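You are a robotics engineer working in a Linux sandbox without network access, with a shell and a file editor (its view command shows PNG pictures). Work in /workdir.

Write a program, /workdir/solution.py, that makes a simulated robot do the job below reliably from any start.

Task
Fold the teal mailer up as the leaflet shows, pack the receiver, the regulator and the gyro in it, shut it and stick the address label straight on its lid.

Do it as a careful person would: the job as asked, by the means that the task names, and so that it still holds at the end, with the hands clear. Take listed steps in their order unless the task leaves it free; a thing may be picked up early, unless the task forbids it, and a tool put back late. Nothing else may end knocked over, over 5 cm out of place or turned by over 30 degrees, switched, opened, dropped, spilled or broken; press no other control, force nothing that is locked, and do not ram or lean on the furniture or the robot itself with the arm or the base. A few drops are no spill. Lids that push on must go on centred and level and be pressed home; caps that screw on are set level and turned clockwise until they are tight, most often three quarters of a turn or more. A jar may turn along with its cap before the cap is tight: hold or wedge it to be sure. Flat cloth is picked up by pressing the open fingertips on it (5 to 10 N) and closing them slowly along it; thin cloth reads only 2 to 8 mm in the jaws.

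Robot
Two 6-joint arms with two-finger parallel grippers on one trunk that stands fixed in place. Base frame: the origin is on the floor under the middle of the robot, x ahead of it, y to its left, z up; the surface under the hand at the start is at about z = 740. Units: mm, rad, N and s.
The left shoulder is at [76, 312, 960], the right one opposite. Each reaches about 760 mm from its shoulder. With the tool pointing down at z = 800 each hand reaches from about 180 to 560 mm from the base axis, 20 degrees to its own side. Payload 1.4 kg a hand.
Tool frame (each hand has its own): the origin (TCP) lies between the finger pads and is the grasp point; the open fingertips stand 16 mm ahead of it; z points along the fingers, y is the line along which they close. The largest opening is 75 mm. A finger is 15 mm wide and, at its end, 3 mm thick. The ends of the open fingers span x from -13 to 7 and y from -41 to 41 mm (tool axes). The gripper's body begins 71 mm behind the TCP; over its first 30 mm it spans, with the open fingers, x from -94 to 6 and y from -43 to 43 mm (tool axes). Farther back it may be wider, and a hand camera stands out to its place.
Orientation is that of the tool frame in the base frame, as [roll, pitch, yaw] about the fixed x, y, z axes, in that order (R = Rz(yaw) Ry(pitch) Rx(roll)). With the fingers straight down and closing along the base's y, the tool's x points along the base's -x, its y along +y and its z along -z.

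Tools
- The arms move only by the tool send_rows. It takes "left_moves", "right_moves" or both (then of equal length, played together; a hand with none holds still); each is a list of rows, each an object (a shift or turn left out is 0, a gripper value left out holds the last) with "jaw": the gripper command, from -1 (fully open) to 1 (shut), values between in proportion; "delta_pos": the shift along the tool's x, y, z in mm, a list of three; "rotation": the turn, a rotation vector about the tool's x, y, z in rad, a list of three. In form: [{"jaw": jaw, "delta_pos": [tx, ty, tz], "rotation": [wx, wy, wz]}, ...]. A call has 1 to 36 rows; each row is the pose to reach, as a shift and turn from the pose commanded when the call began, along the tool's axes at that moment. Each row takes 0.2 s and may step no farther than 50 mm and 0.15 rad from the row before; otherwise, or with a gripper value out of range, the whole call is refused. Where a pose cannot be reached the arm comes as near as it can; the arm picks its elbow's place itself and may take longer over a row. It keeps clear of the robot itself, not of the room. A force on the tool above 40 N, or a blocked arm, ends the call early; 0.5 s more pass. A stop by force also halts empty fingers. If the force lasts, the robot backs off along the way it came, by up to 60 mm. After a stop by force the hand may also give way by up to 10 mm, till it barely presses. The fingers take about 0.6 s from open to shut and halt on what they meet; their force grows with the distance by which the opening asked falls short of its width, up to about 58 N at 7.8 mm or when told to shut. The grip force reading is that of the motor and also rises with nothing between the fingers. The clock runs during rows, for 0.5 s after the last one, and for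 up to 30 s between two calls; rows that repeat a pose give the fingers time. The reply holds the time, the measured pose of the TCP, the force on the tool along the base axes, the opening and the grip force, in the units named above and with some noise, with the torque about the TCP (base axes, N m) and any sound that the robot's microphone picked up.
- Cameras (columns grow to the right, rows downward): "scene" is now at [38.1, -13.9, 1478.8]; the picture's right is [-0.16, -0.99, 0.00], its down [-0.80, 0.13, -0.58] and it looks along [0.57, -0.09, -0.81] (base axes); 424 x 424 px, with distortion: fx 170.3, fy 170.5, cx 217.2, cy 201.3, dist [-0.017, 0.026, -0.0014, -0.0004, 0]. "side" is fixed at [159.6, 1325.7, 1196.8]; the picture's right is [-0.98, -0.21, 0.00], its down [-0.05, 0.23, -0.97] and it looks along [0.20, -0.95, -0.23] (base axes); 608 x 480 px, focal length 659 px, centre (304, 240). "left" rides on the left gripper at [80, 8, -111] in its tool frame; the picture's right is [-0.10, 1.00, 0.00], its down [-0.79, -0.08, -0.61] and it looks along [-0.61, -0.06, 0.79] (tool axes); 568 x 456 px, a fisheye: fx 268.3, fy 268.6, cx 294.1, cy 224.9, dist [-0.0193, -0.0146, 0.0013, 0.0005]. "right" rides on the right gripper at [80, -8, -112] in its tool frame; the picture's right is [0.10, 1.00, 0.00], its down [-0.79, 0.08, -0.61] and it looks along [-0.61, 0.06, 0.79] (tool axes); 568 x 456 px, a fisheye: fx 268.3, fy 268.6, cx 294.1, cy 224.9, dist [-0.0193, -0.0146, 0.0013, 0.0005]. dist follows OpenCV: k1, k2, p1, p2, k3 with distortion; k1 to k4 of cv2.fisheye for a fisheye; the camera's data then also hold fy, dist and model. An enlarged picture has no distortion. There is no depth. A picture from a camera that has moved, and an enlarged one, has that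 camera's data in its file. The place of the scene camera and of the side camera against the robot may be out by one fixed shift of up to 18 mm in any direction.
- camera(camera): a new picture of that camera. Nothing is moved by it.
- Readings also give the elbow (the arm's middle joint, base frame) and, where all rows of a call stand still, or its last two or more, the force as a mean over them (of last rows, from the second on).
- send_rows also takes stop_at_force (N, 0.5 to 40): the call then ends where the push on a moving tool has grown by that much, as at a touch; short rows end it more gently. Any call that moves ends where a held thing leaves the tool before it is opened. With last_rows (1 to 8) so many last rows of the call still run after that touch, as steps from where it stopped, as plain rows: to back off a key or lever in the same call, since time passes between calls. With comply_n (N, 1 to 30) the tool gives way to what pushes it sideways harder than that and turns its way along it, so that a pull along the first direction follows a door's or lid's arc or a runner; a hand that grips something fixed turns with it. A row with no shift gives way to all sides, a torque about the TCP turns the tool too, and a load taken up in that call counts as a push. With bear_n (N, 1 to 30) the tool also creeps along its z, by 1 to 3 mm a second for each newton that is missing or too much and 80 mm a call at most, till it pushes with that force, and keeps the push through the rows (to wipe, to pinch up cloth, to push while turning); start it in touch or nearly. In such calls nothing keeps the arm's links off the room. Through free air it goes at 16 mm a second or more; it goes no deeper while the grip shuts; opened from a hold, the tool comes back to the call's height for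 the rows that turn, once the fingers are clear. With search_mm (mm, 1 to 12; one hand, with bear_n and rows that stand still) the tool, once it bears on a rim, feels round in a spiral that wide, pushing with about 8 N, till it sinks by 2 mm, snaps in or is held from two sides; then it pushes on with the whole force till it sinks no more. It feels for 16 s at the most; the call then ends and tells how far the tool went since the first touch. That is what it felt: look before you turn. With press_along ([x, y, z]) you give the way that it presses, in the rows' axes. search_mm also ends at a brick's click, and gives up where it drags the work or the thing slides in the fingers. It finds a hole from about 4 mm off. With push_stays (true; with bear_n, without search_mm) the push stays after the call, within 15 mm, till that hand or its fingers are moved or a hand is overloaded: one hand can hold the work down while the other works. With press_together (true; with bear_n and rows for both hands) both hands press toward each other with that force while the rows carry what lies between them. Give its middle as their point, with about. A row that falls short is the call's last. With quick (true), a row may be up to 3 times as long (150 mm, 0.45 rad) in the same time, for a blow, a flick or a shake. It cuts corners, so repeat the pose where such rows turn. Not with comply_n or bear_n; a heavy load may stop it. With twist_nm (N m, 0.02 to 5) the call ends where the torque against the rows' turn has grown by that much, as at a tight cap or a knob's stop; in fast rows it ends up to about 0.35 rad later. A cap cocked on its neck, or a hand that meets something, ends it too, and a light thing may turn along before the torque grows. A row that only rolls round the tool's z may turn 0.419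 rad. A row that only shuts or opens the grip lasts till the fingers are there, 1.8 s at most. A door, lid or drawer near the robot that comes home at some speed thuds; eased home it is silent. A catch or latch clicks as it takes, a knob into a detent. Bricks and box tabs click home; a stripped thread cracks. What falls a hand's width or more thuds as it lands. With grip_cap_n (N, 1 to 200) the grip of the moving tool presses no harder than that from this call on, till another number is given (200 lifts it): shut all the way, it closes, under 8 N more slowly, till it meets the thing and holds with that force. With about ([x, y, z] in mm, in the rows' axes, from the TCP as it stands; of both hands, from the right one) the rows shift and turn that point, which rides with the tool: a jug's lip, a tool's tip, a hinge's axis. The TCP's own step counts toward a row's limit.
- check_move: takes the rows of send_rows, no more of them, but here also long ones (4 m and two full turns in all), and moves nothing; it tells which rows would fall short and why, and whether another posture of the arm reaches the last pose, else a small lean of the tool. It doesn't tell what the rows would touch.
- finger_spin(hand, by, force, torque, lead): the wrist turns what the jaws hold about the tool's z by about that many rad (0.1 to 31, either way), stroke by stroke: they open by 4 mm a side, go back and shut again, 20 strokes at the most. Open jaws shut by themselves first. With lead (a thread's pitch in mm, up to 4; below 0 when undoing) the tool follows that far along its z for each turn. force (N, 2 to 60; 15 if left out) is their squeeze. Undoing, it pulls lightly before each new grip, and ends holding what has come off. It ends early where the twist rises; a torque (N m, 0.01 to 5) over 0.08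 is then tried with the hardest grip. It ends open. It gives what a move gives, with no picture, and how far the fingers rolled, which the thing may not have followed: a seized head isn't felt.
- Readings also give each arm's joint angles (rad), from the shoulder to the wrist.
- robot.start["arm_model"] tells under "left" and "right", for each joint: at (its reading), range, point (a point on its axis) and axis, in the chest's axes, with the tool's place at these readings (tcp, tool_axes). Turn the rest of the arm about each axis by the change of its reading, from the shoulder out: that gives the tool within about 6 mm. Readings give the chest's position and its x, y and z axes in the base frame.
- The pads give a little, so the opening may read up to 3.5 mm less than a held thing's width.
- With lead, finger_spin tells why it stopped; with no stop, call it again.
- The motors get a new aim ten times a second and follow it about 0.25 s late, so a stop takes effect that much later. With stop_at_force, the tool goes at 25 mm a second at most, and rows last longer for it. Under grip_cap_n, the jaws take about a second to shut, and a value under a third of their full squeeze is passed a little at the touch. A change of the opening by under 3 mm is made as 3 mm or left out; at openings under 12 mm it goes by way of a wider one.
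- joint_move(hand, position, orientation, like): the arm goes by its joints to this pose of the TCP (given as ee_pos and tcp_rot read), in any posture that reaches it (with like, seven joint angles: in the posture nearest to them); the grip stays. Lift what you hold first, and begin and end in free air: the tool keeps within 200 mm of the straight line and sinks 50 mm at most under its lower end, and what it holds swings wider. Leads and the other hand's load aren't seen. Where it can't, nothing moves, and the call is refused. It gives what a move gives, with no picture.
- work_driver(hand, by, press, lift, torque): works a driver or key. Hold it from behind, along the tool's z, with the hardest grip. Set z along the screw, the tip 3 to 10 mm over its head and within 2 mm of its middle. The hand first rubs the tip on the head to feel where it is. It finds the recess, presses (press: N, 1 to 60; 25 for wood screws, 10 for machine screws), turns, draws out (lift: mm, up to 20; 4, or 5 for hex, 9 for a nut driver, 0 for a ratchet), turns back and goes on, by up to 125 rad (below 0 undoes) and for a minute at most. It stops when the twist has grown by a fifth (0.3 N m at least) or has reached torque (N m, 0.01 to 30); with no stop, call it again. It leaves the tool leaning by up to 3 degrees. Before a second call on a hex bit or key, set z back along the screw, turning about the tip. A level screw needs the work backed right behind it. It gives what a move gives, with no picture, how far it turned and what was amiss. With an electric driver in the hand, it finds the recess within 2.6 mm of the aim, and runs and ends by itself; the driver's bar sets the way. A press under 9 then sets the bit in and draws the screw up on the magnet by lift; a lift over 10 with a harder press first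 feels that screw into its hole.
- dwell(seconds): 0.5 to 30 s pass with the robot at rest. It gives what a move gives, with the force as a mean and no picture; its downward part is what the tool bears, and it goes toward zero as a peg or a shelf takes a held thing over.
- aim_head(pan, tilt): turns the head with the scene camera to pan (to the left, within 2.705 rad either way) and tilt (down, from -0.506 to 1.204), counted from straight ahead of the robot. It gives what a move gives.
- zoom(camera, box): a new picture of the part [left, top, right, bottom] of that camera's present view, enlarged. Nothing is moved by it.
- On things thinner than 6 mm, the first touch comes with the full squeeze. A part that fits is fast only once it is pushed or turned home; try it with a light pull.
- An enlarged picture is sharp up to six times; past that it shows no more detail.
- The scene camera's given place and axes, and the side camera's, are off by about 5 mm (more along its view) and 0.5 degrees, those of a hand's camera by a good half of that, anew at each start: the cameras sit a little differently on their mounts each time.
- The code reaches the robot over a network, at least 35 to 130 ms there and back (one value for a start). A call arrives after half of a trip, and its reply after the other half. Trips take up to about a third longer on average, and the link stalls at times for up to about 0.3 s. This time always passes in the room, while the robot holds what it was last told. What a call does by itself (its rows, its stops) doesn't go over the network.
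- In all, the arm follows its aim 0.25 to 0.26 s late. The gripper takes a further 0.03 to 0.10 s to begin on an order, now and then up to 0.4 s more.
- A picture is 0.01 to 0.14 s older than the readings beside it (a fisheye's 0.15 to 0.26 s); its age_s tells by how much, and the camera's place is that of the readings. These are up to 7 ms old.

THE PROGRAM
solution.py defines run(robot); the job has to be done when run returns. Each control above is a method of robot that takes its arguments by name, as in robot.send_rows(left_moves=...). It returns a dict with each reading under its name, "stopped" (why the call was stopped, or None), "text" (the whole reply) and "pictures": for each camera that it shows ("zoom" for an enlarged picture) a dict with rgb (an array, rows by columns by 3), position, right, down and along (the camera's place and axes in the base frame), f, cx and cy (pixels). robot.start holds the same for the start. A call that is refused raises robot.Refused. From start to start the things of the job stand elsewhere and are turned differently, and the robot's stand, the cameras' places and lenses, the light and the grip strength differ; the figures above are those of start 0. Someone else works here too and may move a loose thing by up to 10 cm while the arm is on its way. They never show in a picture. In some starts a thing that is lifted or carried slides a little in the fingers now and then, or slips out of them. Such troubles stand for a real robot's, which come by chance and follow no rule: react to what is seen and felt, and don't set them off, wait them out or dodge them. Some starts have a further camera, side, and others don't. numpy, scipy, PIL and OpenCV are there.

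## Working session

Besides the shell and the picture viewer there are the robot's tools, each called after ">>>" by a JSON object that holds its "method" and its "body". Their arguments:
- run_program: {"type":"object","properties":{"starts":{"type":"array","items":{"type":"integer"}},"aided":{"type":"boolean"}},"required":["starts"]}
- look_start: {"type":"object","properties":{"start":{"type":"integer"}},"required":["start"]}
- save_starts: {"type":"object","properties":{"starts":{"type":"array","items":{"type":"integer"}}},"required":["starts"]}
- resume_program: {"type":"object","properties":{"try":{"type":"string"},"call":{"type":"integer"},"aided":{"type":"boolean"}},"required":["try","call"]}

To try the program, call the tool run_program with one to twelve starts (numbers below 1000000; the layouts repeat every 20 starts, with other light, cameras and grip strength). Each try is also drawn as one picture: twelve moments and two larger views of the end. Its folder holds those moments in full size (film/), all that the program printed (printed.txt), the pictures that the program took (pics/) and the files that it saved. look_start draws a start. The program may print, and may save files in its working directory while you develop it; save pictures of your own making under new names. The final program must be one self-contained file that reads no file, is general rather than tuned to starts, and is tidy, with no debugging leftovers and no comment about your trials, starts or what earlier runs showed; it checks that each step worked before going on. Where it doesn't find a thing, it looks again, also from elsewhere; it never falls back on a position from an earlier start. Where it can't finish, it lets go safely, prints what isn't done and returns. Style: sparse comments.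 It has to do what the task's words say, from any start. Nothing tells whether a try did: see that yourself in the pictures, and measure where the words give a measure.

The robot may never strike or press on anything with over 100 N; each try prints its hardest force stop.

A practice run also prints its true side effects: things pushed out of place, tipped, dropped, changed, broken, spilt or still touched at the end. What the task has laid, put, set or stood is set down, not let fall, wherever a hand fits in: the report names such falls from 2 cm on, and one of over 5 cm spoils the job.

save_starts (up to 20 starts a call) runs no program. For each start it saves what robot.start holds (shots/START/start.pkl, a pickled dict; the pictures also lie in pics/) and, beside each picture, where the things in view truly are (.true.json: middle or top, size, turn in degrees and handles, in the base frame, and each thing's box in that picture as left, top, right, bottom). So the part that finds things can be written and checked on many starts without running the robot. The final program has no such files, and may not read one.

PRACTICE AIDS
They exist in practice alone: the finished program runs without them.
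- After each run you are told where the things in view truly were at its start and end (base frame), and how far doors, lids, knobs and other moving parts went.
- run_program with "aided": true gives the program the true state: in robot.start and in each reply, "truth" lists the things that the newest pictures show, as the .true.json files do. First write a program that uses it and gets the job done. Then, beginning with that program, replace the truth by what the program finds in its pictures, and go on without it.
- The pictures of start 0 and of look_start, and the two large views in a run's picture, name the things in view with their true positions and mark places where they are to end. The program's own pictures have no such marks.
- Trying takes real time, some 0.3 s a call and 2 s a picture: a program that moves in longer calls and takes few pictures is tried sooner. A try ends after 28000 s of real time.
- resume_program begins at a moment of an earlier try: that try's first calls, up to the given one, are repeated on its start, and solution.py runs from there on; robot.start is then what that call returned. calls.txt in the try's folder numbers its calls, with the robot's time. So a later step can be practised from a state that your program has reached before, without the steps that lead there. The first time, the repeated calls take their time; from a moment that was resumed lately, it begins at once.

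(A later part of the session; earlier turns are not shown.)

```bash
cd /workdir && cat dev/steps.py
```

```text
class Job(Base):
    def press(self, s, p, R, jaw, force, via=(), work=None):
        """Brings the holding hand down on a point and has it press there."""
        p = V(*p) - corner(R, -UP)
        self.go(s, work, [at(F=FREE), *via, at(p + UP * 28, R, jaw), at(p + UP * 11)])
        self.go(s, hold=[at(p - UP), at(F=-force * UP)], speed=16)

    def off(self, s, height):
        """The holding hand's place, lifted to this height."""
        return at(self.tip(s, 1) * V(1, 1, 0) + UP * height)

    def pry(self, s, panel, edge, R, width, push, lift, top):
        """Stands one finger pad against a flap's edge, pushes toward its crease and rises till it stays up."""
        out = V(*PANELS[panel][2], 0)
        lead = -width / 2 * R[:, 1] * np.sign(R[:, 1] @ out) + UP * 5 * abs(R[2, 0])
        start = V(*edge) + lead + 9 * out
        self.go(s, [at(start + UP * 36, R, jaw_for(width)), at(start + UP * 11)])
        self.settle(self.hands(s)[0])
        self.go(s, [at(start - UP), at(F=-2 * UP), at(V(*edge) + lead - UP, F=-1.5 * out - 2 * UP)], speed=13)
        brace = lambda f: at(F=0.5 * f * out - 18 * UP)
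        ramp = np.linspace(2, push[0], 5)
        way = [at(F=-f * out - 3 * UP) for f in ramp]
        for a, f in np.linspace((0, push[0]), (top, push[1]), 8)[1:]:
            along, across = out * cosd(a) + UP * sind(a), UP * cosd(a) - out * sind(a)
            way.append(at(folded(panel, edge, {panel: a}) + lead, F=lift * min(a / 14, 1) * across - f * along))
        self.go(s, way, [brace(f) for f in ramp], speed=30)
        self.st(s, 'pried')  #D
        back = folded(panel, edge, {panel: top / 2}) + lead
        self.go(s, [at(back, F=FREE), at(back + 10 * out + 25 * UP)], brace(0), speed=80)
        self.st(s, 'free')  #D

    def choose_start(self):
        """The side to begin on, and the place nearest to the blank's own where both hands work on it with ease."""
        O, M, taken, best = self.O, self.M, cKDTree(np.vstack([self.taken, UP])), (np.inf,)
        outline = np.vstack([P[0, ::5] for P in CARDS.values()])
        work, hold = [at((110, 183, 48), PRY), self.grip(70)], [at((-68, 165, 30), PIN), at((-70, 0, 0), HOLD)]
        moves = product(range(-120, 31, 30), range(-90, 91, 30), range(-36, 37, 12), (1, -1))
        for toll, dx, dy, spin, s in sorted((np.hypot(x, y) / 20 + abs(a) / 6 + 4 * any((x, y, a)), x, y, a, s) for x, y, a, s in moves):
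            if toll > best[0]:
                break
            self.O, self.M = O + V(dx, dy, 0), rz(np.radians(spin)) @ M
            room = taken.query(self.O + outline @ self.M.T)[0].min() if toll else 99
            beside = taken.query(self.O + self.M @ V(175 * s, 183, 0))[0]
            lack = V(12 - room, 40 - beside, self.edge + 60 - self.O[0], *(25 - V(*self.ease(s, work, hold))))
            best = min(best, (toll + (np.maximum(lack, 0) ** 2).sum() / 15, s, self.O.tolist(), spin))
        self.O, self.M = O, M
        print('start', best)  #D
        return best[1], V(*best[2]), rz(np.radians(best[3])) @ M

    def glide(self, s, O, M, work, hold, **extra):
        """Takes the mailer's frame to a new place, with both hands riding along."""
        O0, M0, spin, ways = self.O, self.M, turn_of(self.M.T @ M), {h: [] for h in self.hands(s)}
        for t in np.linspace(0, 1, 5)[1:]:
            self.O, self.M = O0 + (O - O0) * t, M0 @ turn(spin * t)
            for way, pose in zip(ways.values(), (work, hold)):
                way.append(self.world(s, pose))
        self.move(ways, **extra)

    def drag(self, O, M, spot):
        """Both hands press on the mailer and slide it."""
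        def both(*way, **extra):
            self.go(1, list(way), [mirrored(w) for w in way], **extra)
        p = V(*spot) - corner(DRAG, -UP)
        hover = at(p + UP * 60, DRAG, SHUT)
        self.fly(1, hover, mirrored(hover))
        both(at(p + UP * 11))
        both(at(p - UP), at(F=-4 * UP), speed=16)
        pulls = [at(p - UP, DRAG, F=1.8 * self.M.T @ unit(O + M @ (p * V(s, 1, 0)) - self.O - self.M @ (p * V(s, 1, 0))) - 4 * UP) for s in (1, -1)]
        self.glide(1, O, M, pulls[0], at(*mirrored(pulls[0])[:3], pulls[1][3]), speed=50)
        self.st(1, 'dragged', True)  #D
        both(at(F=-2 * UP), at(F=FREE), hover, speed=100)

    def pinch_wing(self, s):
        self.fly(s, at((115, 140, 70), PRY, jaw_for(60)), at((-80, 125, 70), PIN, OPEN))
        self.press(s, (-68, 165, CARD), PIN, OPEN, 18)
        self.pry(s, 'wing+', (135.4, 183, 0), PRY, 60, (12, 12), 4, 52)
        L = self.grip(0)[1]
        low = V(124, 184, 3) + 30 * L[:, 1] * np.sign(L[2, 1])
        self.go(s, [at(low + V(30, 0, 35), L), at(low + V(30, 0, 0))], speed=100)
        self.go(s, [at(low), self.grip(0), at(jaw=SHUT)], speed=50, grip_cap_n=20)
        self.st(s, 'pinch')  #D
        need(self.pinches(s), 'pinch missed')

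    def grip(self, back, front=0, across=0, along=0, wing=None):
        """The pose of the hand that pinches the wing, with the base tipped up about the front crease."""
        B, c, a = rx(np.radians(front)), V(0, -FRONT, 0), back + front
        Q, t = fold({'back': back, 'wing+': np.interp(a, (80, 110), (55, 30)) if wing is None else wing})['wing+']
        R = B @ Q @ rz(np.radians(min(a * 0.75 - 15, 54))) @ ori((-1, 0, 0), (0, -1, 0))
        return at(c + B @ (Q @ V(121, 184, CARD / 2) + t - c) + 10 * R[:, 2], R, F=rx(np.radians(a)) @ V(0, along, across))

    def lift_lid(self, s):
        self.press(s, (-70, 0, CARD), HOLD, SHUT, 16, [self.off(s, 28)])
        self.go(s, [self.grip(a, 0, 3) for a in np.linspace(0, 70, 7)[1:]], speed=80)
        self.wait(2)
        self.st(s, 'top')  #D
        self.go(s, [self.grip(a) for a in (60, 50, 40)], speed=90)
        self.go(s, hold=[at(F=FREE), self.off(s, 30)])
        self.st(s, 'rest')  #D

    def first_folds(self, s, O):
        """Breaks the long creases, and on the way carries the blank by its wing to where it is folded."""
        self.pinch_wing(s)
        self.lift_lid(s)
        self.glide(s, O, SQUARE, self.grip(40), at((-130, -40, 70), HOLD), speed=70)
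        self.st(s, 'carried')  #D
        self.angles = {'back': 40, 'wing' + TAG[s]: 55}
        self.locate('back')
        self.st(s, 'located')  #D
        self.break_front(s)

    def break_front(self, s):
        self.press(s, (40, -76, CARD), lean(0.45, 0.46, 180), SHUT, 17, work=self.grip(40))
        self.go(s, [self.grip(a, 0, 3, -np.interp(a, (40, 70), (1, 4))) for a in np.linspace(40, 98, 7)[1:]], speed=80)
        self.wait(3)
        self.st(s, 'upright')  #D
        self.go(s, [self.grip(a) for a in (84, 70, 56)] + [self.grip(54, f, 0.5, 2.5) for f in range(10, 61, 10)], speed=80)
        self.st(s, 'top')  #D
        self.go(s, [self.grip(54, 60, 0.5, 2.5, wing) for wing in (10, -10, -28)], speed=80)
        self.wait(2)
        self.st(s, 'untwisted')  #D
        self.go(s, [self.grip(55, 56, 0.5, 1.5, -12), self.grip(58, 46, 0.7, wing=0), self.grip(56, 35, wing=0), at(jaw=OPEN), at()], speed=80)
        self.go(s, [at(self.tip(s) - 55 * self.grip(56, 35, wing=0)[1][:, 2]), at(jaw=SHUT)], grip_cap_n=200)
        self.go(s, hold=[at(F=FREE), at((40, -74, 20))], speed=15)
        self.go(s, hold=[at((30, -75, 60)), at((-170, -40, 150))])
        self.fly(s, at((170, -40, 150), ori((-1, 0.35, -1), (1, -1, 0))))
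        self.st(s, 'free')  #D

    def crease_front(self, rest):
        R = lean(-0.9, 0.08, -4)

        def push(a, force=0, gap=0):
            edge = folded('front', (34, -119.3, 0), {'front': a})
            face = folded('front', (34, -np.interp(a, (90, 135), (96, 104)), 0), {'front': a})
            tip = edge - UP * min(20, edge[2] - 8) if a < 85 else face
            way = V(-0.1, sind(max(a, 90)), min(cosd(a), 0.2 * cosd(a)))
            return at(tip + V(0, 37.5 - gap, 4), R, OPEN, force * way)
        start = push(rest, 0, 11)[0]
        self.press(1, (-55, 30, CARD), lean(0.55, 0, 180), jaw_for(30), 20, work=[at(start + UP * 60, R, OPEN), at(start + UP * 25)])
        self.go(1, at(start), speed=40)
        angles = np.linspace(rest, 138, 11)
        force = np.interp(angles, (rest, 50, 80, 95, 120, 138), (1, 3, 4.2, 5.5, 6.5, 9))
        self.go(1, [push(*af) for af in zip(angles, force)], [at(F=(0, -0.3 * f, -20)) for f in force], speed=40)
        self.wait(3)
        self.st(1, 'over')  #D
        self.go(1, [push(120, 4), push(100, 1), push(84), push(68), at(push(68)[0] + V(30, 0, 60))], at(F=(0, 0, -20)), speed=90)
        self.st(1, 'free')  #D

    def on_lid(self, a, force=0, y=238, clear=0, drag=0):
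        """The shut fingers behind the back wall or the lid, with the wall at this angle."""
        R = ori(blend(a, (40, 90, 122), [(-1, 0.65, -0.6), (-1, 0.25, -0.7), (-0.8, -0.1, -1)]), (0, -1, np.interp(a, (40, 75), (-0.9, 0))))
        panel = 'tuck' if y > TUCK else 'lid' if y > LID else 'back'
        p, R, jaw, F = behind(panel, (np.interp(y, (106, 238), (36, 58)), y), {'back': a}, R, force)
        return at(p + V(clear, 0, 0), R, jaw, F - drag * force * V(0, cosd(a), sind(a)))

    def crease_back(self, rest):
        push = self.on_lid
        self.press(1, (-203, 0, CARD), lean(0.55, 0, 180), OPEN, 18, [self.off(1, 28), at((-203, 0, 40))], work=[at((150, -20, 160)), push(75, clear=50)])
        self.go(1, [push(rest + 10, clear=42), push(rest - 9, clear=42), push(rest - 9)], speed=120)
        self.go(1, [push(a, np.interp(a, (rest, rest * 1.8), (0, 2.6))) for a in np.linspace(rest, 134, 10)], speed=110)
        self.st(1, 'tuck')  #D
        self.go(1, [push(133, 170 / (y - FRONT), y, drag=0.5) for y in (215, 185, 160, 140)], speed=70)
        self.st(1, 'wall')  #D
        for force in (7, 9.5, 11.5, 13.5):
            self.go(1, push(147, force, 140, drag=0.15), speed=25)
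            _, y, z = self.felt(1)
            self.st(1, (force, round(np.degrees(np.arctan2(z - CARD / 2, y - FRONT)))))  #D
            if np.degrees(np.arctan2(z - CARD / 2, y - FRONT)) > 146:
                break
        self.wait(3)
        self.st(1, 'over')  #D
        self.go(1, [push(138, 2, 140), push(122, 0, 175)] + [push(a) for a in (116, 104, 92, 79)] + [push(79, clear=90)], speed=140)
        self.st(1, 'free')  #D

    def hold_front(self, s, via=(), work=None):
        """The holding hand pinches the front wall, keeps it upright and bears on it."""
        p, R = PINCH
        self.go(s, work, [*via, at(p + V(0, -8, 55), R, OPEN)])
        self.go(s, hold=at(p + V(0, -8, 0)), speed=90)
        self.go(s, hold=[at(p, jaw=jaw_for(20)), at(jaw=SHUT), at(), at(), at(F=-15 * UP)], speed=15)
        self.st(s, 'holds', True)  #D
        need(self.pinches(s, 1), 'front wall missed')

    def stand_back(self, s):
        push = self.on_lid
        self.go(s, [at((190, 40, 170)), push(60, clear=90), push(60)])
        self.go(s, [push(75, 0.5), push(92, 1.5)], speed=110)
        self.st(s, 'stood')  #D
        self.go(s, [push(78), push(78, clear=90), at((200, 0, 170))])
        self.st(s, 'free')  #D

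    def fold_ear(self, s, wall):
        keys = {'back': [(-1.15, -0.17, -86), (-1.25, -0.2, -82), (-1.7, -0.2, -87), (-2, 0.4, -100), (-1.7, 1.1, -120), (-1.25, 1.35, -146)],
                'front': [(-0.6, 0.3, 16), (-0.65, 0.4, 16), (-0.9, 0.45, 11), (-1, 0.35, 9), (-1, 0.25, 9), (-1, 0.1, 10)]}[wall]

        def push(e, force=0):
            R = lean(*blend(e, range(0, 151, 30), keys))
            return behind(wall + ' ear+', blend(e, (30, 100), [(132, 80), (127, 85)]) * (1, 1 if wall == 'back' else -1), {wall: np.interp(e, (80, 150), (87, 77 if wall == 'back' else 87)), wall + ' ear+': e}, R, force)
        start = push(-42)
        self.go(s, [at(start[0] + (V(50, 0, 55) if wall == 'back' else V(10, 0, 70)), start[1], SHUT), start])
        self.go(s, [push(e, np.interp(e, (0, 150), (1.5, 2.6))) for e in range(-26, 157, 13)], speed=70)
        self.wait(4)
        self.st(s, wall)  #D
        self.go(s, [push(e) for e in (130, 105, 80, 65)] + [at(push(65)[0] + V(45, -10, 55))], speed=100)
        self.st(s, 'free')  #D

    def raise_side(self, s):
        """Lifts the whole side flap, sparing its two outer creases, and pushes it upright."""
        R = lean(-0.45, 0.55, -90)
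        edge = lambda x, z, F=FREE: at((x + 2, -4, z + 2), R, SHUT, F)
        self.pry(s, 'outer+', (222, 0, 0), lean(-0.14, 0.25, -90), 40, (6, 0.8), 1.5, 55)
        self.go(s, [edge(250, 85), edge(245, 14)])
        self.st(s, 'outside')  #D
        self.go(s, [edge(205, 14)] + [edge(SIDE + r * cosd(a), r * sind(a), 1.6 * V(-sind(a), 0, cosd(a)))
                                      for a, r in zip((15, 30, 45, 60, 74, 86, 97), (110, 108, 104, 100, 96, 92, 90))], speed=70)
        self.st(s, 'raised')  #D

    def roll_side(self, s):
        def bend(a, r, force, width=66):
            R = lean(np.interp(a, (45, 120), (-0.45, -0.05)), 0.58, -90)
            top = min(max(a - 13, 0.55 * a), 95)
            Q, t = fold({'outer+': 90, 'top+': top, 'inner+': a - top})['inner+']
            tip = Q @ V(INNER + r, -12, 0) + t - corner(R, Q[:, 2]) * V(0, 1, 1) - 1.5 * Q[:, 2] * V(1, 0, 0)
            force = force * blend(a, (20, 45, 90, 135), [(-1, 0, -0.25), (-0.8, 0, -0.6), (-0.2, 0, -1), (0.2, 0, -1)])
            return at(tip + R[:, 1] * np.sign(R[0, 1]) * width / 2, R, jaw_for(width), force)
        self.go(s, bend(5, 22, 1.5), speed=80)
        self.st(s, 'open')  #D
        way = [bend(*w) for w in ((18, 22, 4.5), (32, 22, 7), (48, 22, 6), (66, 22, 5.5), (84, 23, 5.5), (102, 26, 6), (118, 29, 7), (135, 34, 5), (148, 40, 3.8))]
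        for k in range(0, 9, 3):  #D
            self.go(s, way[k:k+3], [at(F=(-0.6 * w[3][0], 0, -15)) for w in way[k:k+3]], speed=26)
            self.st(s, 'rolling')  #D
        self.st(s, 'rolled')  #D
        need(self.felt(s)[2] < 35, 'not rolled')
        for attempt in range(2):
            if self.seat(s):
                return
            self.go(s, [at((90, -35, 90), lean(-0.05, 0.58, -90), jaw_for(50))])
        need(False, 'not seated')

    def seat(self, s):
        """Squeezes the rolled wall shut, drags its tabs into the slots and presses them home."""
        self.go(s, at((90, -10, 20), lean(-0.05, 0.58, -90), F=FREE), at(F=-15 * UP), speed=40)
        self.go(s, at(jaw=jaw_for(35)))
        for squeeze in range(5):
            self.go(s, [at(jaw=jaw_for(24))] * 2 + [at(jaw=SHUT)] * 3)
            self.st(s, 'shut')  #D
            if self.width(self.hands(s)[0]) < 12.5:
                break
        if self.clicks < 2:
            self.go(s, at(jaw=SHUT), grip_cap_n=9)
            self.go(s, [at(F=-14 * UP), at((90, -10, 13))] + [at()] * 3, speed=12)
            self.st(s, 'slid')  #D
        self.go(s, [at(F=FREE), at(jaw=jaw_for(35)), at(), at(), at((90, -28, 90))], grip_cap_n=200)
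        self.go(s, [at((86, -15, 90), lean(-0.1, 0.45, -60), SHUT), at((86, -8, 78))])
        self.st(s, 'let go')  #D
        self.go(s, [at((86, -6, 66)), at(F=-22 * UP), at()], speed=15)
        self.st(s, 'pressed')  #D
< truncated lines 257-358 >
...: lid, 'tuck': tuck})[n] for n in ('lid', 'tuck'))
        B = rx(np.radians(tilt or lid - 20))
        bend = 0 if tilt else 0.113 * (tuck - 65)
        push = (np.interp(lid, (3, 17, 35), (60, 310, 245)) - bend * (42 + 109 * cosd(tuck))) / 77 * (width < 45 or tilt is not None)
        tip = P @ V(0, TUCK - 32, 0) + a + B @ V(0, -width / 2, 2) if tilt else Q @ V(0, TUCK + 42, 0) + b + B @ V(0, width / 2, 4) - 6 * UP
        return at(tip, B @ lean(-np.interp(lid, (45, 65), (0.9, 0.65)), 0, 0), jaw_for(width), bend * Q[:, 2] + push * P[:, 2])

    def shut_lid(self, s):
        straddle, rest = self.straddle, self.angles['lid']
        start = straddle(rest, 65, 56)
        self.fly(s, at(start[0] + V(70, 0, 40), start[1], start[2]))
        self.go(s, at(start[0] + V(5, 0, 20)))
        self.settle(self.hands(s)[0])
        self.st(s, 'astride', True)  #D
        self.go(s, [start, straddle(rest * 1.25 + 5, 82, 56), straddle(rest * 1.25 + 5, 100, 56), straddle(rest, 116, 56)], speed=30)
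        self.st(s, 'bent', True)  #D
        for way in ((rest + 3, 17, 34), (51,), (59, 66)):
            self.go(s, [straddle(a, 116) for a in way if a > rest], speed=35)
            self.st(s, way, True)  #D
        self.go(s, straddle(72, 103, 44, 24), at(F=(2, 0, -20)), speed=35)
        self.st(s, 'rolled', True)  #D
        self.go(s, straddle(77, 100, 62, 14), at(F=(2, 0, -20)), speed=35)
        self.st(s, 'opened', True)  #D
        self.go(s, [straddle(90, 90, 66, 8), at(F=-10 * UP), at(), at()], speed=35)
        self.st(s, 'pressed', True)  #D
        self.go(s, [at(F=FREE), at((20, -55, 120))], [at(F=FREE), at((-130, 0, 110))], speed=60)
        self.st(s, 'free')  #D

    def spot(self, cam, colour, shape, centre, reach, turns=range(0, 180, 10), rise=1):
        """Looks for a solid of one colour around a place. Gives where it stands and how it is turned, or None."""
        shift, spin, score = search(cam, colour, [shape + centre], centre, reach, turns, 2)
        place = lambda x: (centre + shift + x[:3], rz(spin + x[3]))
        x, _, agree, share = fit(cam, colour, lambda x: [place(x)[0] + shape @ place(x)[1].T], (4 + rise, 4 + rise, rise, 0.15), 6 + rise / 2)
        print('  spot', colour, place(x)[0], np.degrees(spin + x[3]).round(1), round(score, 2), agree, round(share, 2))  #D
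        if score > 0.5 and agree > 15 and share > 0.6:
            return place(x)

    def seek(self, colour, shape, z, near, **extra):
        """Looks around a likely place first, then all over the table, then with the hands' cameras."""
        side = np.sign(near[1] - 1)
        for x, y, reach in ((*near[:2], 130), (450, 300 * side, 260), (450, 0, 260), (450, -300 * side, 260)):
            found = self.spot(self.scene_view(V(x, y, z), reach + 50), colour, shape, V(x, y, z), reach, **extra)
            if found:
                return found
        for y in (330, 150):
            self.pair(V(400, 0, TABLE), (y, -20, 200), lean(-0.2, 0.4, -90))
            self.wait(0.5)
            for h, s in SIGN.items():
                found = self.spot(self.hand_view(h), colour, shape, V(420, -s * (y - 30), z), 220, **extra)
                if found:
                    return found

    def pick(self, name, p, P):
        """Takes a part across its width, the fingers leaning as they have to in the box. Gives the side and the lean."""
        colour, size, _ = PARTS[name]
        s = -1 if p[1] > self.O[1] - 60 else 1
        h = self.hands(s)[0]

        def toll(flip, pitch, roll):
            R = P @ rz(np.radians(flip)) @ rx(np.radians(roll)) @ ry(-np.radians(pitch)) @ ori(-UP, (-1, 0, 0))
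            ease = min(self.arm[h].ease(p + UP * z, R) for z in (0, 60))
            return (abs(pitch - 31) / 7) ** 1.5 + (abs(roll) / 6) ** 1.5 + max(21 - ease, 0) ** 2 / 6, pitch, R.tolist()
        for _ in range(4):
            _, pitch, R = min(toll(*o) for o in product((0, 180), range(-11, 46, 7), range(-18, 19, 6)))
            self.move({h: [(self.aim(h)[0] * V(1, 1, 0) + UP * (TABLE + 110),)]})
            self.travel({h: (p + UP * 70, V(*R), jaw_for(size[1] + 26))})
            self.move({h: [(p + UP * 36,)]})
            self.settle(h)
            self.wait(0.5)
            found = self.spot(self.hand_view(h), colour, block(*size), p, 120, rise=7)
            if not found:
                return None
            (p, P), before = found, (p, P)
            spin = (turn_of(P @ before[1].T)[2] + np.pi / 2) % np.pi - np.pi / 2
            if np.linalg.norm(p - before[0]) < 20 and abs(spin) < 0.2:
                break
        self.move({h: [(p + UP * 24, rz(spin) @ V(*R)), (p + UP * 4,)]}, speed=40)
        self.move({h: [at(jaw=SHUT)] + [at()] * 4}, grip_cap_n=15 if pitch > 15 else 8)
        self.st(s, ('grip', pitch))  #D
        if abs(self.width(h) - size[1]) < 5 and self.move({h: [(p + UP * 45,)]}, speed=100):
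            return s, pitch
        self.move({h: [at(jaw=jaw_for(size[1] + 26)), at(), at(), (p + UP * 110,)]}, grip_cap_n=200)

    def put(self, name, s, pitch):
        _, size, x = PARTS[name]
        x, y = s * x, -1 if pitch > 15 else -6
        R, h = lean(x / 370, 0.6 if pitch > 15 else 0.5, -90), self.hands(s)[0]
        holds = lambda: self.width(h) > size[1] - 6
        if self.fly(s, at((270, -15, 60), R)) and self.go(s, [at((165, -20, 60)), at((150, -15, 100))]) and holds():
            self.locate()
            self.settle(h)
            if self.go(s, [at((x, -12, 100)), at((x, y, 60)), at((x, y, 26))], speed=100) and holds():
                self.go(s, [at((x, y, 7)), at(F=-3 * UP)], speed=18)
        self.st(s, 'down')  #D
        self.go(s, [at(F=FREE), at(jaw=jaw_for(size[1] + 7)), at(), at()], grip_cap_n=200)
        tip = self.tip(s)
        self.go(s, [at(tip + UP * 23), at(V(tip[0], tip[1] - 11, max(tip[2] + 23, 100)))], speed=70)
        self.go(s, at(*ASIDE))

    def packed(self, p):
        return (np.abs(self.M.T @ (p - self.O)) < (72, 42, 20)).all()

    def pack(self, name, near):
        colour, size, x = PARTS[name]
        found = near
        for _ in range(5):
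            held = found and self.pick(name, *found)
            if held:
                self.put(name, *held)
                place = self.O + self.M @ V(x, 0, CARD)
                found = self.spot(self.scene_view(place, 140), colour, block(*size), place, 60)
                if found and self.packed(found[0]):
                    return
            self.park()
            found = self.seek(colour, block(*size), TABLE + 4, (found or near or [self.O])[0])
            need(found, f'the {name} is not in sight')
            if self.packed(found[0]):
                return
        raise Stuck(f'the {name} is not in the mailer')

    def find_label(self):
        found = self.seek('white', LABEL, LABEL_Z, V(350, -380, 0), turns=range(-140, -39, 5))
        if not found:
            raise Stuck('the label is not in sight')
        return found

    def label_grasp(self, p, L):
        """The side, heading and slope with which a hand best takes the label's free end, and the turn that the box then needs."""
        def toll(s, heading, slope):
            arm, ease = self.arm[self.hands(s)[0]], []
            for tip, R, _, _ in self.label_way(heading, slope)[1::2]:
                M = L * V(s, 1, 1)
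                ease.append(arm.ease(p + M @ tip, M @ R * V(1, s, 1)))
            q, _ = arm.solve(p, M @ R * V(1, s, 1))
            beyond = p[1] - min(k[1] for k in arm.fk(q, True)[4:6])
            spin = s * (30 - heading) * (heading < 20)
            return ((slope - 35) / 4 + abs(heading - 30) / 30 + (spin != 0) + max(beyond - 140, 0) ** 2 / 300
                    + (np.maximum(18 - V(*ease), 0) ** 2).sum() / 20, s, heading, slope, spin)
        best = min(toll(*o) for o in product((1, -1), range(-15, 66, 5), range(35, 56, 5)))
        print('label', best)  #D
        return best[1:]

    def label_way(self, heading, slope):
        R = rz(np.radians(heading)) @ rx(-np.radians(slope)) @ ori((0, 1, 0), (-1, 0, 0))
        tip, ahead = V(np.interp(heading, (-30, 30, 60), (-15, 15, 28)), -21, 0), V(-sind(heading), cosd(heading), 0)
        return [at(tip + d, R) for d in (70 * UP - 35 * ahead, -35 * ahead, 0, V(0, -8, 10), V(0, -20, 30), V(0, -35, 60))]

    def lay(self, heading):
        """The hand's poses from holding the label over the lid, far end down, to where most of it lies flat."""
        skew = max(heading - 30, 0)
        B, (tip, R, _, _) = rz(np.radians(skew)), self.label_way(heading, 0)[2]
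        tip = tip + V(4, -3, 64)
        length = B[:, 1] @ (V(-42, 33, 0) - tip)

        def pose(slope, free, up=0):
            a = np.radians(slope)
            ahead, high = (np.sin(a) / a, (1 - np.cos(a)) / a) if free < length else (np.cos(a), np.sin(a))
            return at(tip + B @ V(0, free * (1 - ahead), free * high + up), B @ rx(-a) @ B.T @ R)
        return [pose(44, length, 32), pose(35, length, 15), pose(35, length), pose(33, length - 8), pose(32, 37)]

    def take_label(self):
        p, L = self.find_label()
        s, heading, slope, spin = self.label_grasp(p, L)
        if spin:
            self.drag(self.O, rz(np.radians(spin)) @ SQUARE, (62, 0, 65))
            self.park()
            self.locate()
        box = self.O, self.M
        way, h = self.label_way(heading, slope), self.hands(s)[0]
        self.O, self.M = p, L
        self.fly(s, at(*way[0][:2], jaw_for(44)))
        self.go(s, way[1])
        self.settle(h)
        self.go(s, at())
        self.spot(self.hand_view(h), 'white', LABEL, p, 120, range(-140, -39, 5))  #D
        self.go(s, way[2], speed=40)
        self.go(s, [at(jaw=SHUT), at(), at()])
        self.st(s, 'label')  #D
        self.go(s, way[3:], speed=25)
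        self.O, self.M = box
        return s, heading

    def stick_label(self, s, heading):
        way = self.lay(heading)
        self.go(s, way[0])
        self.fly(s, hold=at((-150, 30, 150), lean(0.6, -0.1, 180), SHUT))
        self.settle(self.hands(s)[0])
        self.go(s, way[1], speed=60)
        self.lab(s, 'over')  #D
        self.go(s, way[2:], speed=15)
        self.lab(s, 'laid')  #D
        self.go(s, hold=[at((-18, 22, 100)), at((-18, 22, 76))])
        self.go(s, hold=[at((-18, 22, 65)), at(F=-8 * UP)], speed=15)
        self.go(s, [at(self.tip(s) + 3 * UP, jaw=jaw_for(12)), at(), at()])
        back = V(sind(heading), -cosd(heading), 0)
        self.go(s, [at(self.tip(s) + back * d + UP * z) for d, z in ((14, 0), (28, 3), (50, 23))], speed=20)
        self.go(s, at(self.tip(s) + V(40, 0, 25)), [at(F=FREE), self.off(s, 85)])
        self.fly(s, at(*ASIDE, SHUT))
        self.lab(s, 'stuck')  #D
        dabs = [at(F=FREE)]
        for x, y in ((-28, 22), (28, 22), (28, -22), (0, -22), (-28, -22), (0, 0)):
            dabs += [at((x, y, 76)), at((x, y, 65)), at(F=-7 * UP), at(F=FREE), at((x, y, 76))]
        self.go(s, hold=dabs + [at((-150, 0, 150))], speed=40)
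        self.lab(s, 'dabbed')  #D

    def stage(self, k):
        right, left = self.bounds if k else (0, 0)
        if k == 0:
            self.call('aim_head', pan=0, tilt=1.08)
            need(self.calibrate(), 'no calibration')
            self.park()
            self.locate()
            self.survey()
            self.bounds = right, left = self.corridor()
            ahead = self.taken[(np.abs(self.taken[:, 1] - self.O[1]) < 90) & (self.taken[:, 0] > self.O[0]), 0].min(initial=800)
            self.depth = np.clip(ahead - 215, 370, 400)
            print('corridor', right, left, ahead, self.depth)
        if k == 1:
            goal = V(380, np.clip(0, right + 240, left - 255), TABLE)
            s, O, M = self.choose_start()
            if not np.allclose(O + M[0], self.O + self.M[0]):
                self.drag(O, M, (85, 10, CARD))
                self.locate()
                self.st(1, 'located')
            self.first_folds(s, goal)
            self.angles = {'front': 26, 'back': 45}
            self.locate('front', 'back')
            self.st(1, 'located')
            need(self.angles['front'] > 12 and self.angles['back'] > 25, 'creases')
        if k == 2:
            self.crease_front(self.angles['front'])
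            self.angles['front'] = 78
            self.locate('front', 'back')
            self.st(1, 'located')
            self.crease_back(self.angles['back'])
            self.go(1, at((190, -40, 150)), [at(F=FREE), self.off(1, 40), at((-170, -40, 170))])
            self.angles['back'] = 86
            self.locate('front', 'back')
            self.st(1, 'located')
        if k == 3:
            self.hold_front(-1)
            self.shift(-1, np.clip(0, right + 232, left - 270))
            self.angles['front'] = 87
            self.locate('back')
            self.st(-1, 'located')
            self.close_side(-1)
            self.go(-1, at(*ASIDE))
            self.let_go(-1)
            self.angles.update(WALLS[-1], front=88, back=88)
            self.locate()
            self.st(1, 'located')
        if k == 4:
            self.hold_front(1)
            self.shift(1, max(0, right + 340))
            self.locate()
            self.st(1, 'located')
            self.close_side(1)
            self.go(1, at(*ASIDE))
            self.shift(1, max(min(0, left - 290), right + 300))
            self.let_go(1)
            self.angles = {**WALLS[1], **WALLS[-1], 'front': 89, 'back': 89}
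            self.pair(self.O, *ASIDE)
            self.locate()
            self.st(1, 'located')
        if k == 5:
            self.park()
            places = {name: self.seek(colour, block(*size), TABLE + 4, V(450, 300, 0)) for name, (colour, size, _) in PARTS.items()}
            for name, place in places.items():
                self.pack(name, place)
            self.locate()
        if k == 6:
            self.hold_front(1)
            if self.O[1] < -15:
                self.shift(1, max(0, right + 300))
                self.locate()
            self.twist_wing(1)
            self.go(1, at(*ASIDE))
            self.let_go(1)
            self.angles['wing+'] = 63
            self.locate()
            self.hold_front(-1)
            self.twist_wing(-1)
            self.fold_tuck(-1)
            self.mark()
            self.flatten_tuck(-1)
            self.squeeze_wing(-1)
            self.let_go(-1)
            self.angles.update({'wing-': 98, 'tuck': 92})
            self.locate()
            self.hold_front(1)
            self.squeeze_wing(1)
            self.let_go(1)
            self.angles.update({'wing+': 98, 'lid': 0})
            self.locate('lid')
            self.see(1, 'wings')
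        if k == 7:
            self.hold_side(1)
            self.shut_lid(1)
            self.angles.update(lid=91, tuck=88, back=90)
            self.pair(self.O, *ASIDE)
            self.locate('lid')
            self.st(1, 'located')
        if k == 8:
            self.park()
            self.stick_label(*self.take_label())
            self.park()
```

```bash
cd /workdir && sed -n 255,362p dev/steps.py
```

```text
        self.go(s, [at((86, -6, 66)), at(F=-22 * UP), at()], speed=15)
        self.st(s, 'pressed')  #D
        self.go(s, [at(F=FREE), at((92, -20, 95))])
        return self.clicks >= 2

    def shift(self, s, y):
        """The holding hand slides the mailer along the table and sets it square."""
        self.go(s, hold=at(F=FREE))
        self.O, self.M = V(self.depth, y, TABLE), SQUARE
        self.go(s, hold=[at(*PINCH), at(), at(F=-15 * UP)], speed=70)
        self.st(s, 'shifted', True)  #D

    def let_go(self, s):
        self.go(s, hold=[at(F=FREE), at(jaw=jaw_for(30)), at(), at(self.tip(s, 1) + V(-20, 0, 60))], speed=100)
        self.go(s, hold=mirrored(at(*ASIDE, SHUT)))

    def close_side(self, s):
        self.fold_ear(s, 'back')
        if s < 0:
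            self.stand_back(s)
        self.fold_ear(s, 'front')
        self.see(s, 'ears'); self.mark()  #D
        self.clicks = 0
        self.raise_side(s)
        self.roll_side(s)

    def fold_tuck(self, s):
        """Pinches the tuck flap from the side and rolls it forward."""
        def grip(t, lid=-3, F=FREE, out=0):
            Q, c = fold({'back': BACK, 'lid': lid, 'tuck': t})['tuck']
            R = Q @ rz(np.radians(26)) @ ori((-1, 0, 0), (0, -1, 0))
            return at(Q @ V(58, TUCK + 33, CARD / 2) + c - out * R[:, 2], R, F=F)
        self.go(s, [at((180, 30, 200), lean(-1.15, 0.1, -10), OPEN), grip(0, out=60)])
        self.go(s, [grip(0), at(jaw=SHUT), at(), at()], speed=90, grip_cap_n=20)
        self.st(s, 'pinch')  #D
        need(self.pinches(s), 'pinch missed')
        self.go(s, [grip(t, -t / 5.5, (0, 0.4 + t / 130, -t / 60)) for t in np.linspace(0, 99, 9)[1:]])
        self.wait(2)
        self.st(s, 'over')  #D
        self.go(s, [grip(78, -9, (0, 0.5, 0)), grip(55), at(jaw=jaw_for(24)), at(), grip(55, out=60)], grip_cap_n=200)
        self.st(s, 'free')  #D

    def twist_wing(self, s):
        """Pinches a wing and twists it forward."""
        def grip(w, out=0, jaw=None):
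            Q, c = fold({'back': BACK, 'wing+': w})['wing+']
            R = Q @ rz(np.radians(38)) @ ori((-1, 0, 0), (0, -1, 0))
            return at(Q @ V(114, 178, CARD / 2) + c - out * R[:, 2], R, jaw)
        self.go(s, [at((200, 20, 170), lean(-1.2, 0.2, -15)), grip(0, 60, OPEN)])
        self.go(s, [grip(0), at(jaw=SHUT), at(), at()], speed=90, grip_cap_n=20)
        self.st(s, 'pinch')  #D
        need(self.pinches(s), 'pinch missed')
        self.go(s, [grip(w) for w in np.linspace(0, 113, 8)[1:]])
        self.wait(2)
        self.st(s, 'over')  #D
        self.go(s, [grip(w) for w in (95, 78, 60)] + [at(jaw=jaw_for(30)), at(), grip(60, 60)], grip_cap_n=200)
        self.st(s, 'free')  #D

    def flatten_tuck(self, s):
        """Lays the fingers' sloping edge across the tuck flap's end and bears it down against the lid."""
        def bear(t, load=1, lift=0):
            R = lean(*blend(t, (122, 146, 172), [(-0.9, 0, -122), (-0.7, 0.2, -112), (-0.4, 0.5, -96)]))
            edge = R @ V(-0.66, 0, -0.75)
            way = unit(V(0, edge[2], -edge[1]))
            end = folded('tuck', (np.interp(t, (90, 140), (20, 0)), 285, 0), {'back': 90, 'lid': np.interp(t, (90, 135, 170), (0, -10, -14)), 'tuck': t})
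            return at(end - np.interp(t, (100, 150), (20, 10)) * edge - corner(R, way) - lift * way, R, SHUT, load * np.interp(t, (50, 95), (0, 4)) * way)
        self.go(s, [at(bear(50, lift=14)[0] + V(60, 0, 20), bear(50)[1], SHUT), bear(50, lift=14)])
        self.settle(self.hands(s)[0])
        self.go(s, [bear(t) for t in (50, 65, 80, 95, 110, 128)], speed=45)
        self.wait(2)
        self.st(s, 'over')  #D
        self.go(s, [bear(100, 0.5), bear(75, 0), bear(60, 0, 18), at(bear(60, 0, 18)[0] + V(90, 0, 20))], speed=100)
        self.st(s, 'free')  #D

    def squeeze_wing(self, s):
        """Folds a wing flat against the lid, so that it stays square to it."""
        R = lean(-3, 0, 0)
        fork = lambda x, near, far, F=FREE: at((x, (near + far) / 2, 113), R, jaw_for(far - near), F)
        self.go(s, [at((150, 40, 150), R, jaw_for(56)), fork(118, 24, 80)])
        self.go(s, [fork(100, 24, 80), fork(85, 24, 78, (-2.5, 0, 0)), fork(72, 25, 68, (-3, 0, 0)), fork(58, 30, 64, (-1.5, 0, 0))], speed=35)
        self.st(s, 'swept')  #D
        self.go(s, [fork(53, 38, 61), at((51, 57, 113), jaw=SHUT), at(), at()], speed=35, grip_cap_n=8)
        self.wait(3)
        self.st(s, 'over')  #D
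        self.go(s, [fork(53, 30, 66), fork(70, 15, 72), fork(110, 15, 75), at((170, 30, 150), lean(-1.5, 0.1, -10))], speed=80, grip_cap_n=200)
        self.st(s, 'free')  #D

    def hold_side(self, s):
        """The holding hand nudges a side wall, takes its top corner between the fingertips and bears on it."""
        R = rx(0.2) @ lean(1.1, 0, -90)
        self.fly(s, hold=at((-150, 5, 120), R, jaw_for(22)))
        self.go(s, hold=at((-100, 5, 66)))
        self.settle(self.hands(s)[1])
        self.go(s, hold=[at((-85, 5, 66)), at((-85, 5, 64), jaw=jaw_for(10.5)), at(), at()], speed=20)
        self.st(s, 'beside', True)  #D
        self.go(s, hold=[at((-85, 5, 59)), at(F=(2, 0, -20))], speed=15)
        self.st(s, 'holds', True)  #D
        x, _, z = self.felt(s, 1)
        need(z > 50, 'side wall missed')
        self.O = self.O + self.M[:, 0] * s * (x + SIDE - 2)

    def straddle(self, lid, tuck, width=42, tilt=None):
        """One fingertip bends the tuck flap, the other bears on the lid; with a tilt given, only the one on the lid."""
        (P, a), (Q, b) = (fold({'back': 90, 'lid': lid, 'tuck': tuck})[n] for n in ('lid', 'tuck'))
        B = rx(np.radians(tilt or lid - 20))
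        bend = 0 if tilt else 0.113 * (tuck - 65)
        push = (np.interp(lid, (3, 17, 35), (60, 310, 245)) - bend * (42 + 109 * cosd(tuck))) / 77 * (width < 45 or tilt is not None)
        tip = P @ V(0, TUCK - 32, 0) + a + B @ V(0, -width / 2, 2) if tilt else Q @ V(0, TUCK + 42, 0) + b + B @ V(0, width / 2, 4) - 6 * UP
```

```bash
cd /workdir && cat dev/core.py
```

```text
from itertools import product

import numpy as np
import cv2
from scipy.ndimage import map_coordinates
from scipy.optimize import least_squares
from scipy.spatial import cKDTree
from scipy.spatial.transform import Rotation

HANDS = ('right', 'left')
SIGN = {'right': 1, 'left': -1}
TABLE = 740.0
TIP = np.array([0.0, 0.0, 16.0])


def V(*v):
    return np.array(v, float)


def unit(v):
    v = np.asarray(v, float)
    return v / np.linalg.norm(v, axis=-1, keepdims=True)


def rx(a):
    c, s = np.cos(a), np.sin(a)
    return np.array([[1, 0, 0], [0, c, -s], [0, s, c]])


def ry(a):
    c, s = np.cos(a), np.sin(a)
    return np.array([[c, 0, s], [0, 1, 0], [-s, 0, c]])


def rz(a):
    c, s = np.cos(a), np.sin(a)
    return np.array([[c, -s, 0], [s, c, 0], [0, 0, 1]])


def turn(w):
    return cv2.Rodrigues(np.array(w, float))[0]


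def turn_of(R):
    return Rotation.from_matrix(R).as_rotvec()


def ori(z, x):
    """The tool's axes, from where its fingers point and the side its camera is on."""
    z = unit(z)
    x = unit(np.asarray(x, float) - z * np.dot(x, z))
    return np.stack([x, np.cross(z, x), z], 1)


def cosd(a):
    return np.cos(np.radians(a))


def sind(a):
    return np.sin(np.radians(a))


# ---------------------------------------------------------------- arms

class Arm:
    """Kinematics of one arm, and the map between its readings and its true pose."""
    UPPER, FORE, BEND, WRIST, FLANGE = 264.0, 252.4, 0.24, 74.0, V(44, 0, 166.3)
    LOW = V(-2.583, -1.535, 0.30, -1.535, 0.035, -2.059)
    HIGH = V(3.019, 2.059, 3.054, 1.535, 3.106, 2.059)
    FRICTION = np.radians([0.2, 0.7, 0.42, 0.28, 0.42, 0.38])
    STIFF = V(80, 80, 80, 11, 11, 11) * 1000
    BODY = V((-84, -33, -73), (-84, 33, -73), (-4, -33, -73), (-4, 33, -73), (-44, 0, -125), (87, 0, -120))
    RADII = V(17, 17, 17, 17, 30, 22, 45, 40, 36)
    # joint offsets, base shift, base tilt, camera shift, camera turn
    SPREAD = np.r_[[0.04] * 6, [4.0] * 3, [0.006] * 3, [3.0] * 3, [0.004] * 3]
    USUAL = np.zeros(18)

    def __init__(self, hand):
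        self.hand, self.sign = hand, SIGN[hand]
        self.root = V(60, -300 * self.sign, 960)
        self.cal = self.USUAL
        self.slack = np.zeros(6)
        self.trim = np.zeros(6)
        self.push = np.zeros(3)
        self.sent = self.goal = self.drive = self.q = None

    def fk(self, q, links=False):
        R = rz(self.sign * q[0])
        shoulder = self.root + R[:, 0] * 20
        elbow = shoulder + R @ V(np.sin(q[1]), 0, np.cos(q[1])) * self.UPPER
        a = q[1] + q[2] - self.BEND
        wrist = elbow + R @ V(np.sin(a), 0, np.cos(a)) * self.FORE
        R = R @ ry(q[1] + q[2] + q[3])
        hub, motor = wrist + R[:, 2] * self.WRIST, R[:, 0]
        R = R @ rx(self.sign * (q[4] - np.pi / 2)) @ rz(self.sign * q[5])
        p = hub + R @ self.FLANGE
        return (p, R, shoulder, elbow, wrist, hub, motor) if links else (p, R)

    def ik(self, p, R):
        """Joint angles for a pose, and how far they stay from their ends (rad)."""
        w = p - R @ self.FLANGE - self.root
        yaw = np.arctan2(w[1], w[0])
        Q = rz(-yaw) @ R
        pitch = np.arctan2(Q[0, 2], Q[2, 2]) % (2 * np.pi)
        Q = ry(-pitch) @ Q
        swing = np.arctan2(-Q[1, 2], Q[2, 2])
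        Q = rx(-swing) @ Q
        u = np.hypot(w[0], w[1]) - 20 - self.WRIST * np.sin(pitch)
        v = w[2] - self.WRIST * np.cos(pitch)
        c = (u * u + v * v - self.UPPER ** 2 - self.FORE ** 2) / (2 * self.UPPER * self.FORE)
        e = np.arccos(np.clip(c, -1, 1))
        lift = np.arctan2(u, v) - np.arctan2(self.FORE * np.sin(e), self.UPPER + self.FORE * np.cos(e))
        q = V(self.sign * yaw, lift, e + self.BEND, pitch - lift - e - self.BEND,
              np.pi / 2 + self.sign * swing, self.sign * np.arctan2(Q[1, 0], Q[0, 0]))
        return q, min((q - self.LOW).min(), (self.HIGH - q).min()) - max(c - 1, 0) * 2

    def give(self, q, force, moment=(0, 0, 0), at=TIP):
        """How far the joints yield to a load on the tool."""
        p, R, shoulder, elbow, wrist, hub, motor = self.fk(q, True)
        across = rz(self.sign * q[0])[:, 1]
        axes = np.array([V(0, 0, self.sign), across, across, across, motor * self.sign, R[:, 2] * self.sign])
        levers = np.cross(axes, p + R @ at - np.array([self.root, shoulder, elbow, wrist, hub, hub]))
        return (levers @ force + axes @ moment) / self.STIFF

    def ease(self, tip, R):
        """How comfortable a pose is: the least of the joints' margins (degrees), the spare reach and the room to the trunk (mm)."""
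        q, margin = self.solve(tip - R @ TIP, R)
        p, R, shoulder, _, wrist, hub, motor = self.fk(q, True)
        balls = np.vstack([p + self.BODY @ R.T, wrist, hub, hub - 75 * motor])
        room = np.linalg.norm(np.maximum(np.abs(balls - (0, 0, 830)) - (160, 450, 30), 0), axis=1) - self.RADII
        return min(room.min() + 8, np.degrees(margin), 0.7 * (self.UPPER + self.FORE - np.linalg.norm(wrist - shoulder)))

    def true(self, q, cal=None):
        cal = self.cal if cal is None else cal
        p, R = self.fk(q + cal[:6])
        B = turn(cal[9:12])
        return self.root + cal[6:9] + B @ (p - self.root), B @ R

    def eye(self, q, cal=None):
        """The pose that the tool seems to have, to go by its camera."""
        cal = self.cal if cal is None else cal
        p, R = self.true(q, cal)
        return p + R @ cal[12:15], R @ turn(cal[15:])

    def solve(self, p, R):
        """The readings at which the tool truly has this pose."""
        B = turn(self.cal[9:12])
        q, _ = self.ik(self.root + B.T @ (p - self.root - self.cal[6:9]), B.T @ R)
        q = q - self.cal[:6]
        return q, min((q - self.LOW).min(), (self.HIGH - q).min())


def project(cam, P):
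    d = (np.asarray(P, float) - cam['p']) @ cam['R']
    x, y, z = d[..., 0], d[..., 1], d[..., 2]
    k = cam['dist']
    if cam['fisheye']:
        r = np.hypot(x, y) + 1e-9
        t = np.arctan2(r, z)
        s = np.minimum(t, 1.5) ** 2
        t = t * (1 + s * (k[0] + s * (k[1] + s * (k[2] + s * k[3]))))
        x, y = x * t / r, y * t / r
    else:
        z = np.maximum(z, 1e-3)
        x, y = x / z, y / z
        if k is not None:
            s = np.minimum(x * x + y * y, 4)
            g = 1 + s * (k[0] + s * (k[1] + s * k[4]))
            x, y = (x * g + 2 * k[2] * x * y + k[3] * (s + 2 * x * x),
                    y * g + k[2] * (s + 2 * y * y) + 2 * k[3] * x * y)
    return np.stack([cam['cx'] + cam['f'] * x, cam['cy'] + cam['fy'] * y], -1)


def camera_of(pic):
    R = Rotation.from_matrix(np.stack([pic['right'], pic['down'], pic['along']], 1)).as_matrix()
    return dict(rgb=np.asarray(pic['rgb']), p=V(*pic['position']), R=R, f=pic['f'], fy=pic.get('fy', pic['f']),
                cx=pic['cx'], cy=pic['cy'], dist=pic.get('dist'), fisheye=pic.get('model') == 'fisheye')


class Motion:
    """Moves both hands along paths of true poses."""

    def __init__(self, robot):
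        self.robot, self.clicks = robot, 0
        self.arm = {h: Arm(h) for h in HANDS}
        self.note(robot.start)
        for h in HANDS:
            self.resync(h)

    def note(self, reply):
        if 'left_ee_pos' in reply:
            self.reply = reply
            self.clicks += sum(line.count('click') for line in reply['text'].splitlines() if line.startswith('heard'))
            for h, arm in self.arm.items():
                arm.read = (V(*reply[h + '_ee_pos']), Rotation.from_euler('xyz', reply[h + '_tcp_rot']).as_matrix())
                arm.q = arm.ik(*arm.read)[0]
        return reply

    def call(self, name, **args):
        return self.note(getattr(self.robot, name)(**args))

    def resync(self, h):
        arm = self.arm[h]
        arm.sent, arm.goal, arm.drive = arm.read, arm.q, arm.q
        arm.slack, arm.trim, arm.push = np.zeros(6), np.zeros(6), np.zeros(3)

    def recover(self, h):
        """After a row fell short, tells the commanded pose from the load on the motors."""
        arm = self.arm[h]
        arm.goal = arm.q
        arm.drive = arm.q - arm.give(arm.q, self.reply[h + '_force'], 1000 * V(*self.reply[h + '_moment']), 0 * TIP)
        arm.sent, arm.push = arm.fk(arm.drive), -V(*self.reply[h + '_force'])

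    def pose(self, h):
        """True pose of the fingertips."""
        p, R = self.arm[h].true(self.arm[h].q)
        return p + R @ TIP, R

    def aim(self, h):
        p, R = self.arm[h].true(self.arm[h].goal)
        return p + R @ TIP, R

    def width(self, h):
        return self.reply[h + '_gripper_width']

    def move(self, paths, speed=200.0, rate=0.6, **extra):
        """paths: for each hand a list of (fingertip place, axes, jaw, force); None keeps a value."""
        at = {h: (*self.aim(h), self.arm[h].push) for h in paths}
        steps = {h: [] for h in paths}
        for k in range(max(len(w) for w in paths.values())):
            legs, n = {}, 1
            for h, way in paths.items():
                p, R, jaw, F = (*way[min(k, len(way) - 1)], *[None] * 4)[:4]
                p, R, F = (old if new is None else np.asarray(new, float) for old, new in zip(at[h], (p, R, F)))
                spin = turn_of(at[h][1].T @ R)
                legs[h] = (p, R, F, spin, jaw)
                n = max(n, np.linalg.norm(p - at[h][0]) / (0.2 * speed), np.linalg.norm(spin) / (0.2 * rate),
                        np.linalg.norm(F - at[h][2]) / 2)
            n = int(np.ceil(n - 1e-6))
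            for h, (p, R, F, spin, jaw) in legs.items():
                p0, R0, F0 = at[h]
                for t in np.arange(1, n + 1) / n:
                    Q = R0 @ turn(spin * t)
                    q, _ = self.arm[h].solve(p0 + (p - p0) * t - Q @ TIP, Q)
                    steps[h].append((q, jaw, F0 + (F - F0) * t))
                at[h] = (p, R, F)
        return self.play(steps, **extra)

    def travel(self, goals, speed=250.0):
        """Goes by the joints, through free air, to these poses (fingertip place, axes, jaw)."""
        ends = {h: self.arm[h].solve(p - R @ TIP, R)[0] for h, (p, R, _) in goals.items()}
        n = 1
        for h, q in ends.items():
            way = [self.arm[h].fk(u) for u in np.linspace(self.arm[h].goal, q, 21)]
            for (p0, R0), (p1, R1) in zip(way, way[1:]):
                n = max(n, 20 * np.linalg.norm(p1 - p0) / (0.2 * min(speed, 200)), 20 * np.linalg.norm(turn_of(R0.T @ R1)) / 0.11)
        n = int(np.ceil(n)) + 1
        return self.play({h: [(u, goals[h][2], np.zeros(3)) for u in np.linspace(self.arm[h].goal, q, n + 1)[1:]]
                          for h, q in ends.items()})

    def settle(self, *hands):
        """Takes up the sag of arms that stand in free air."""
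        for h in hands:
            arm = self.arm[h]
            arm.trim = np.clip(arm.trim + 0.7 * (arm.goal - arm.q), -0.02, 0.02)

    def drives(self, h, seq):
        """Joint commands that make up for friction and give the force asked at the fingertips."""
        arm = self.arm[h]
        out = [(arm.ik(*arm.sent)[0], None)]
        for q, jaw, force in seq:
            drive = q + arm.give(q, force)
            arm.slack = np.clip(arm.slack + (drive - arm.drive) / 0.004, -1, 1)
            arm.goal, arm.drive, arm.push = q, drive, force
            out.append((np.clip(drive + arm.slack * arm.FRICTION + arm.trim, arm.LOW + 0.003, arm.HIGH - 0.003), jaw))
        return out

    def play(self, steps, **extra):
        drives = {h: self.drives(h, seq) for h, seq in steps.items()}
        poses = {h: [] for h in steps}
        for k in range(1, len(next(iter(drives.values())))):
            ends = [(self.arm[h].fk(d[k - 1][0]), self.arm[h].fk(d[k][0])) for h, d in drives.items()]
            n = 1 + int(max(max(np.linalg.norm(b[0] - a[0]) / 46, np.linalg.norm(turn_of(a[1].T @ b[1])) / 0.14) for a, b in ends))
            for h, d in drives.items():
                poses[h] += [(*self.arm[h].fk(q), d[k][1]) for q in np.linspace(d[k - 1][0], d[k][0], n + 1)[1:]]
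        for first in range(0, len(next(iter(poses.values()))), 36):
            args = {}
            for h, seq in poses.items():
                p0, R0 = self.arm[h].sent
                args[h + '_moves'] = [{'delta_pos': (R0.T @ (p - p0)).tolist(), 'rotation': turn_of(R0.T @ R).tolist(),
                                       **({} if jaw is None else {'jaw': float(jaw)})} for p, R, jaw in seq[first:first + 36]]
                self.arm[h].sent = seq[first:first + 36][-1][:2]
            reply = self.call('send_rows', **args, **extra)
            if reply['stopped']:
                for h in HANDS:
                    self.resync(h)
                return False
            if 'hand out of reach' in reply['text']:
                for h in steps:
                    self.recover(h)
                return False
        return True
```

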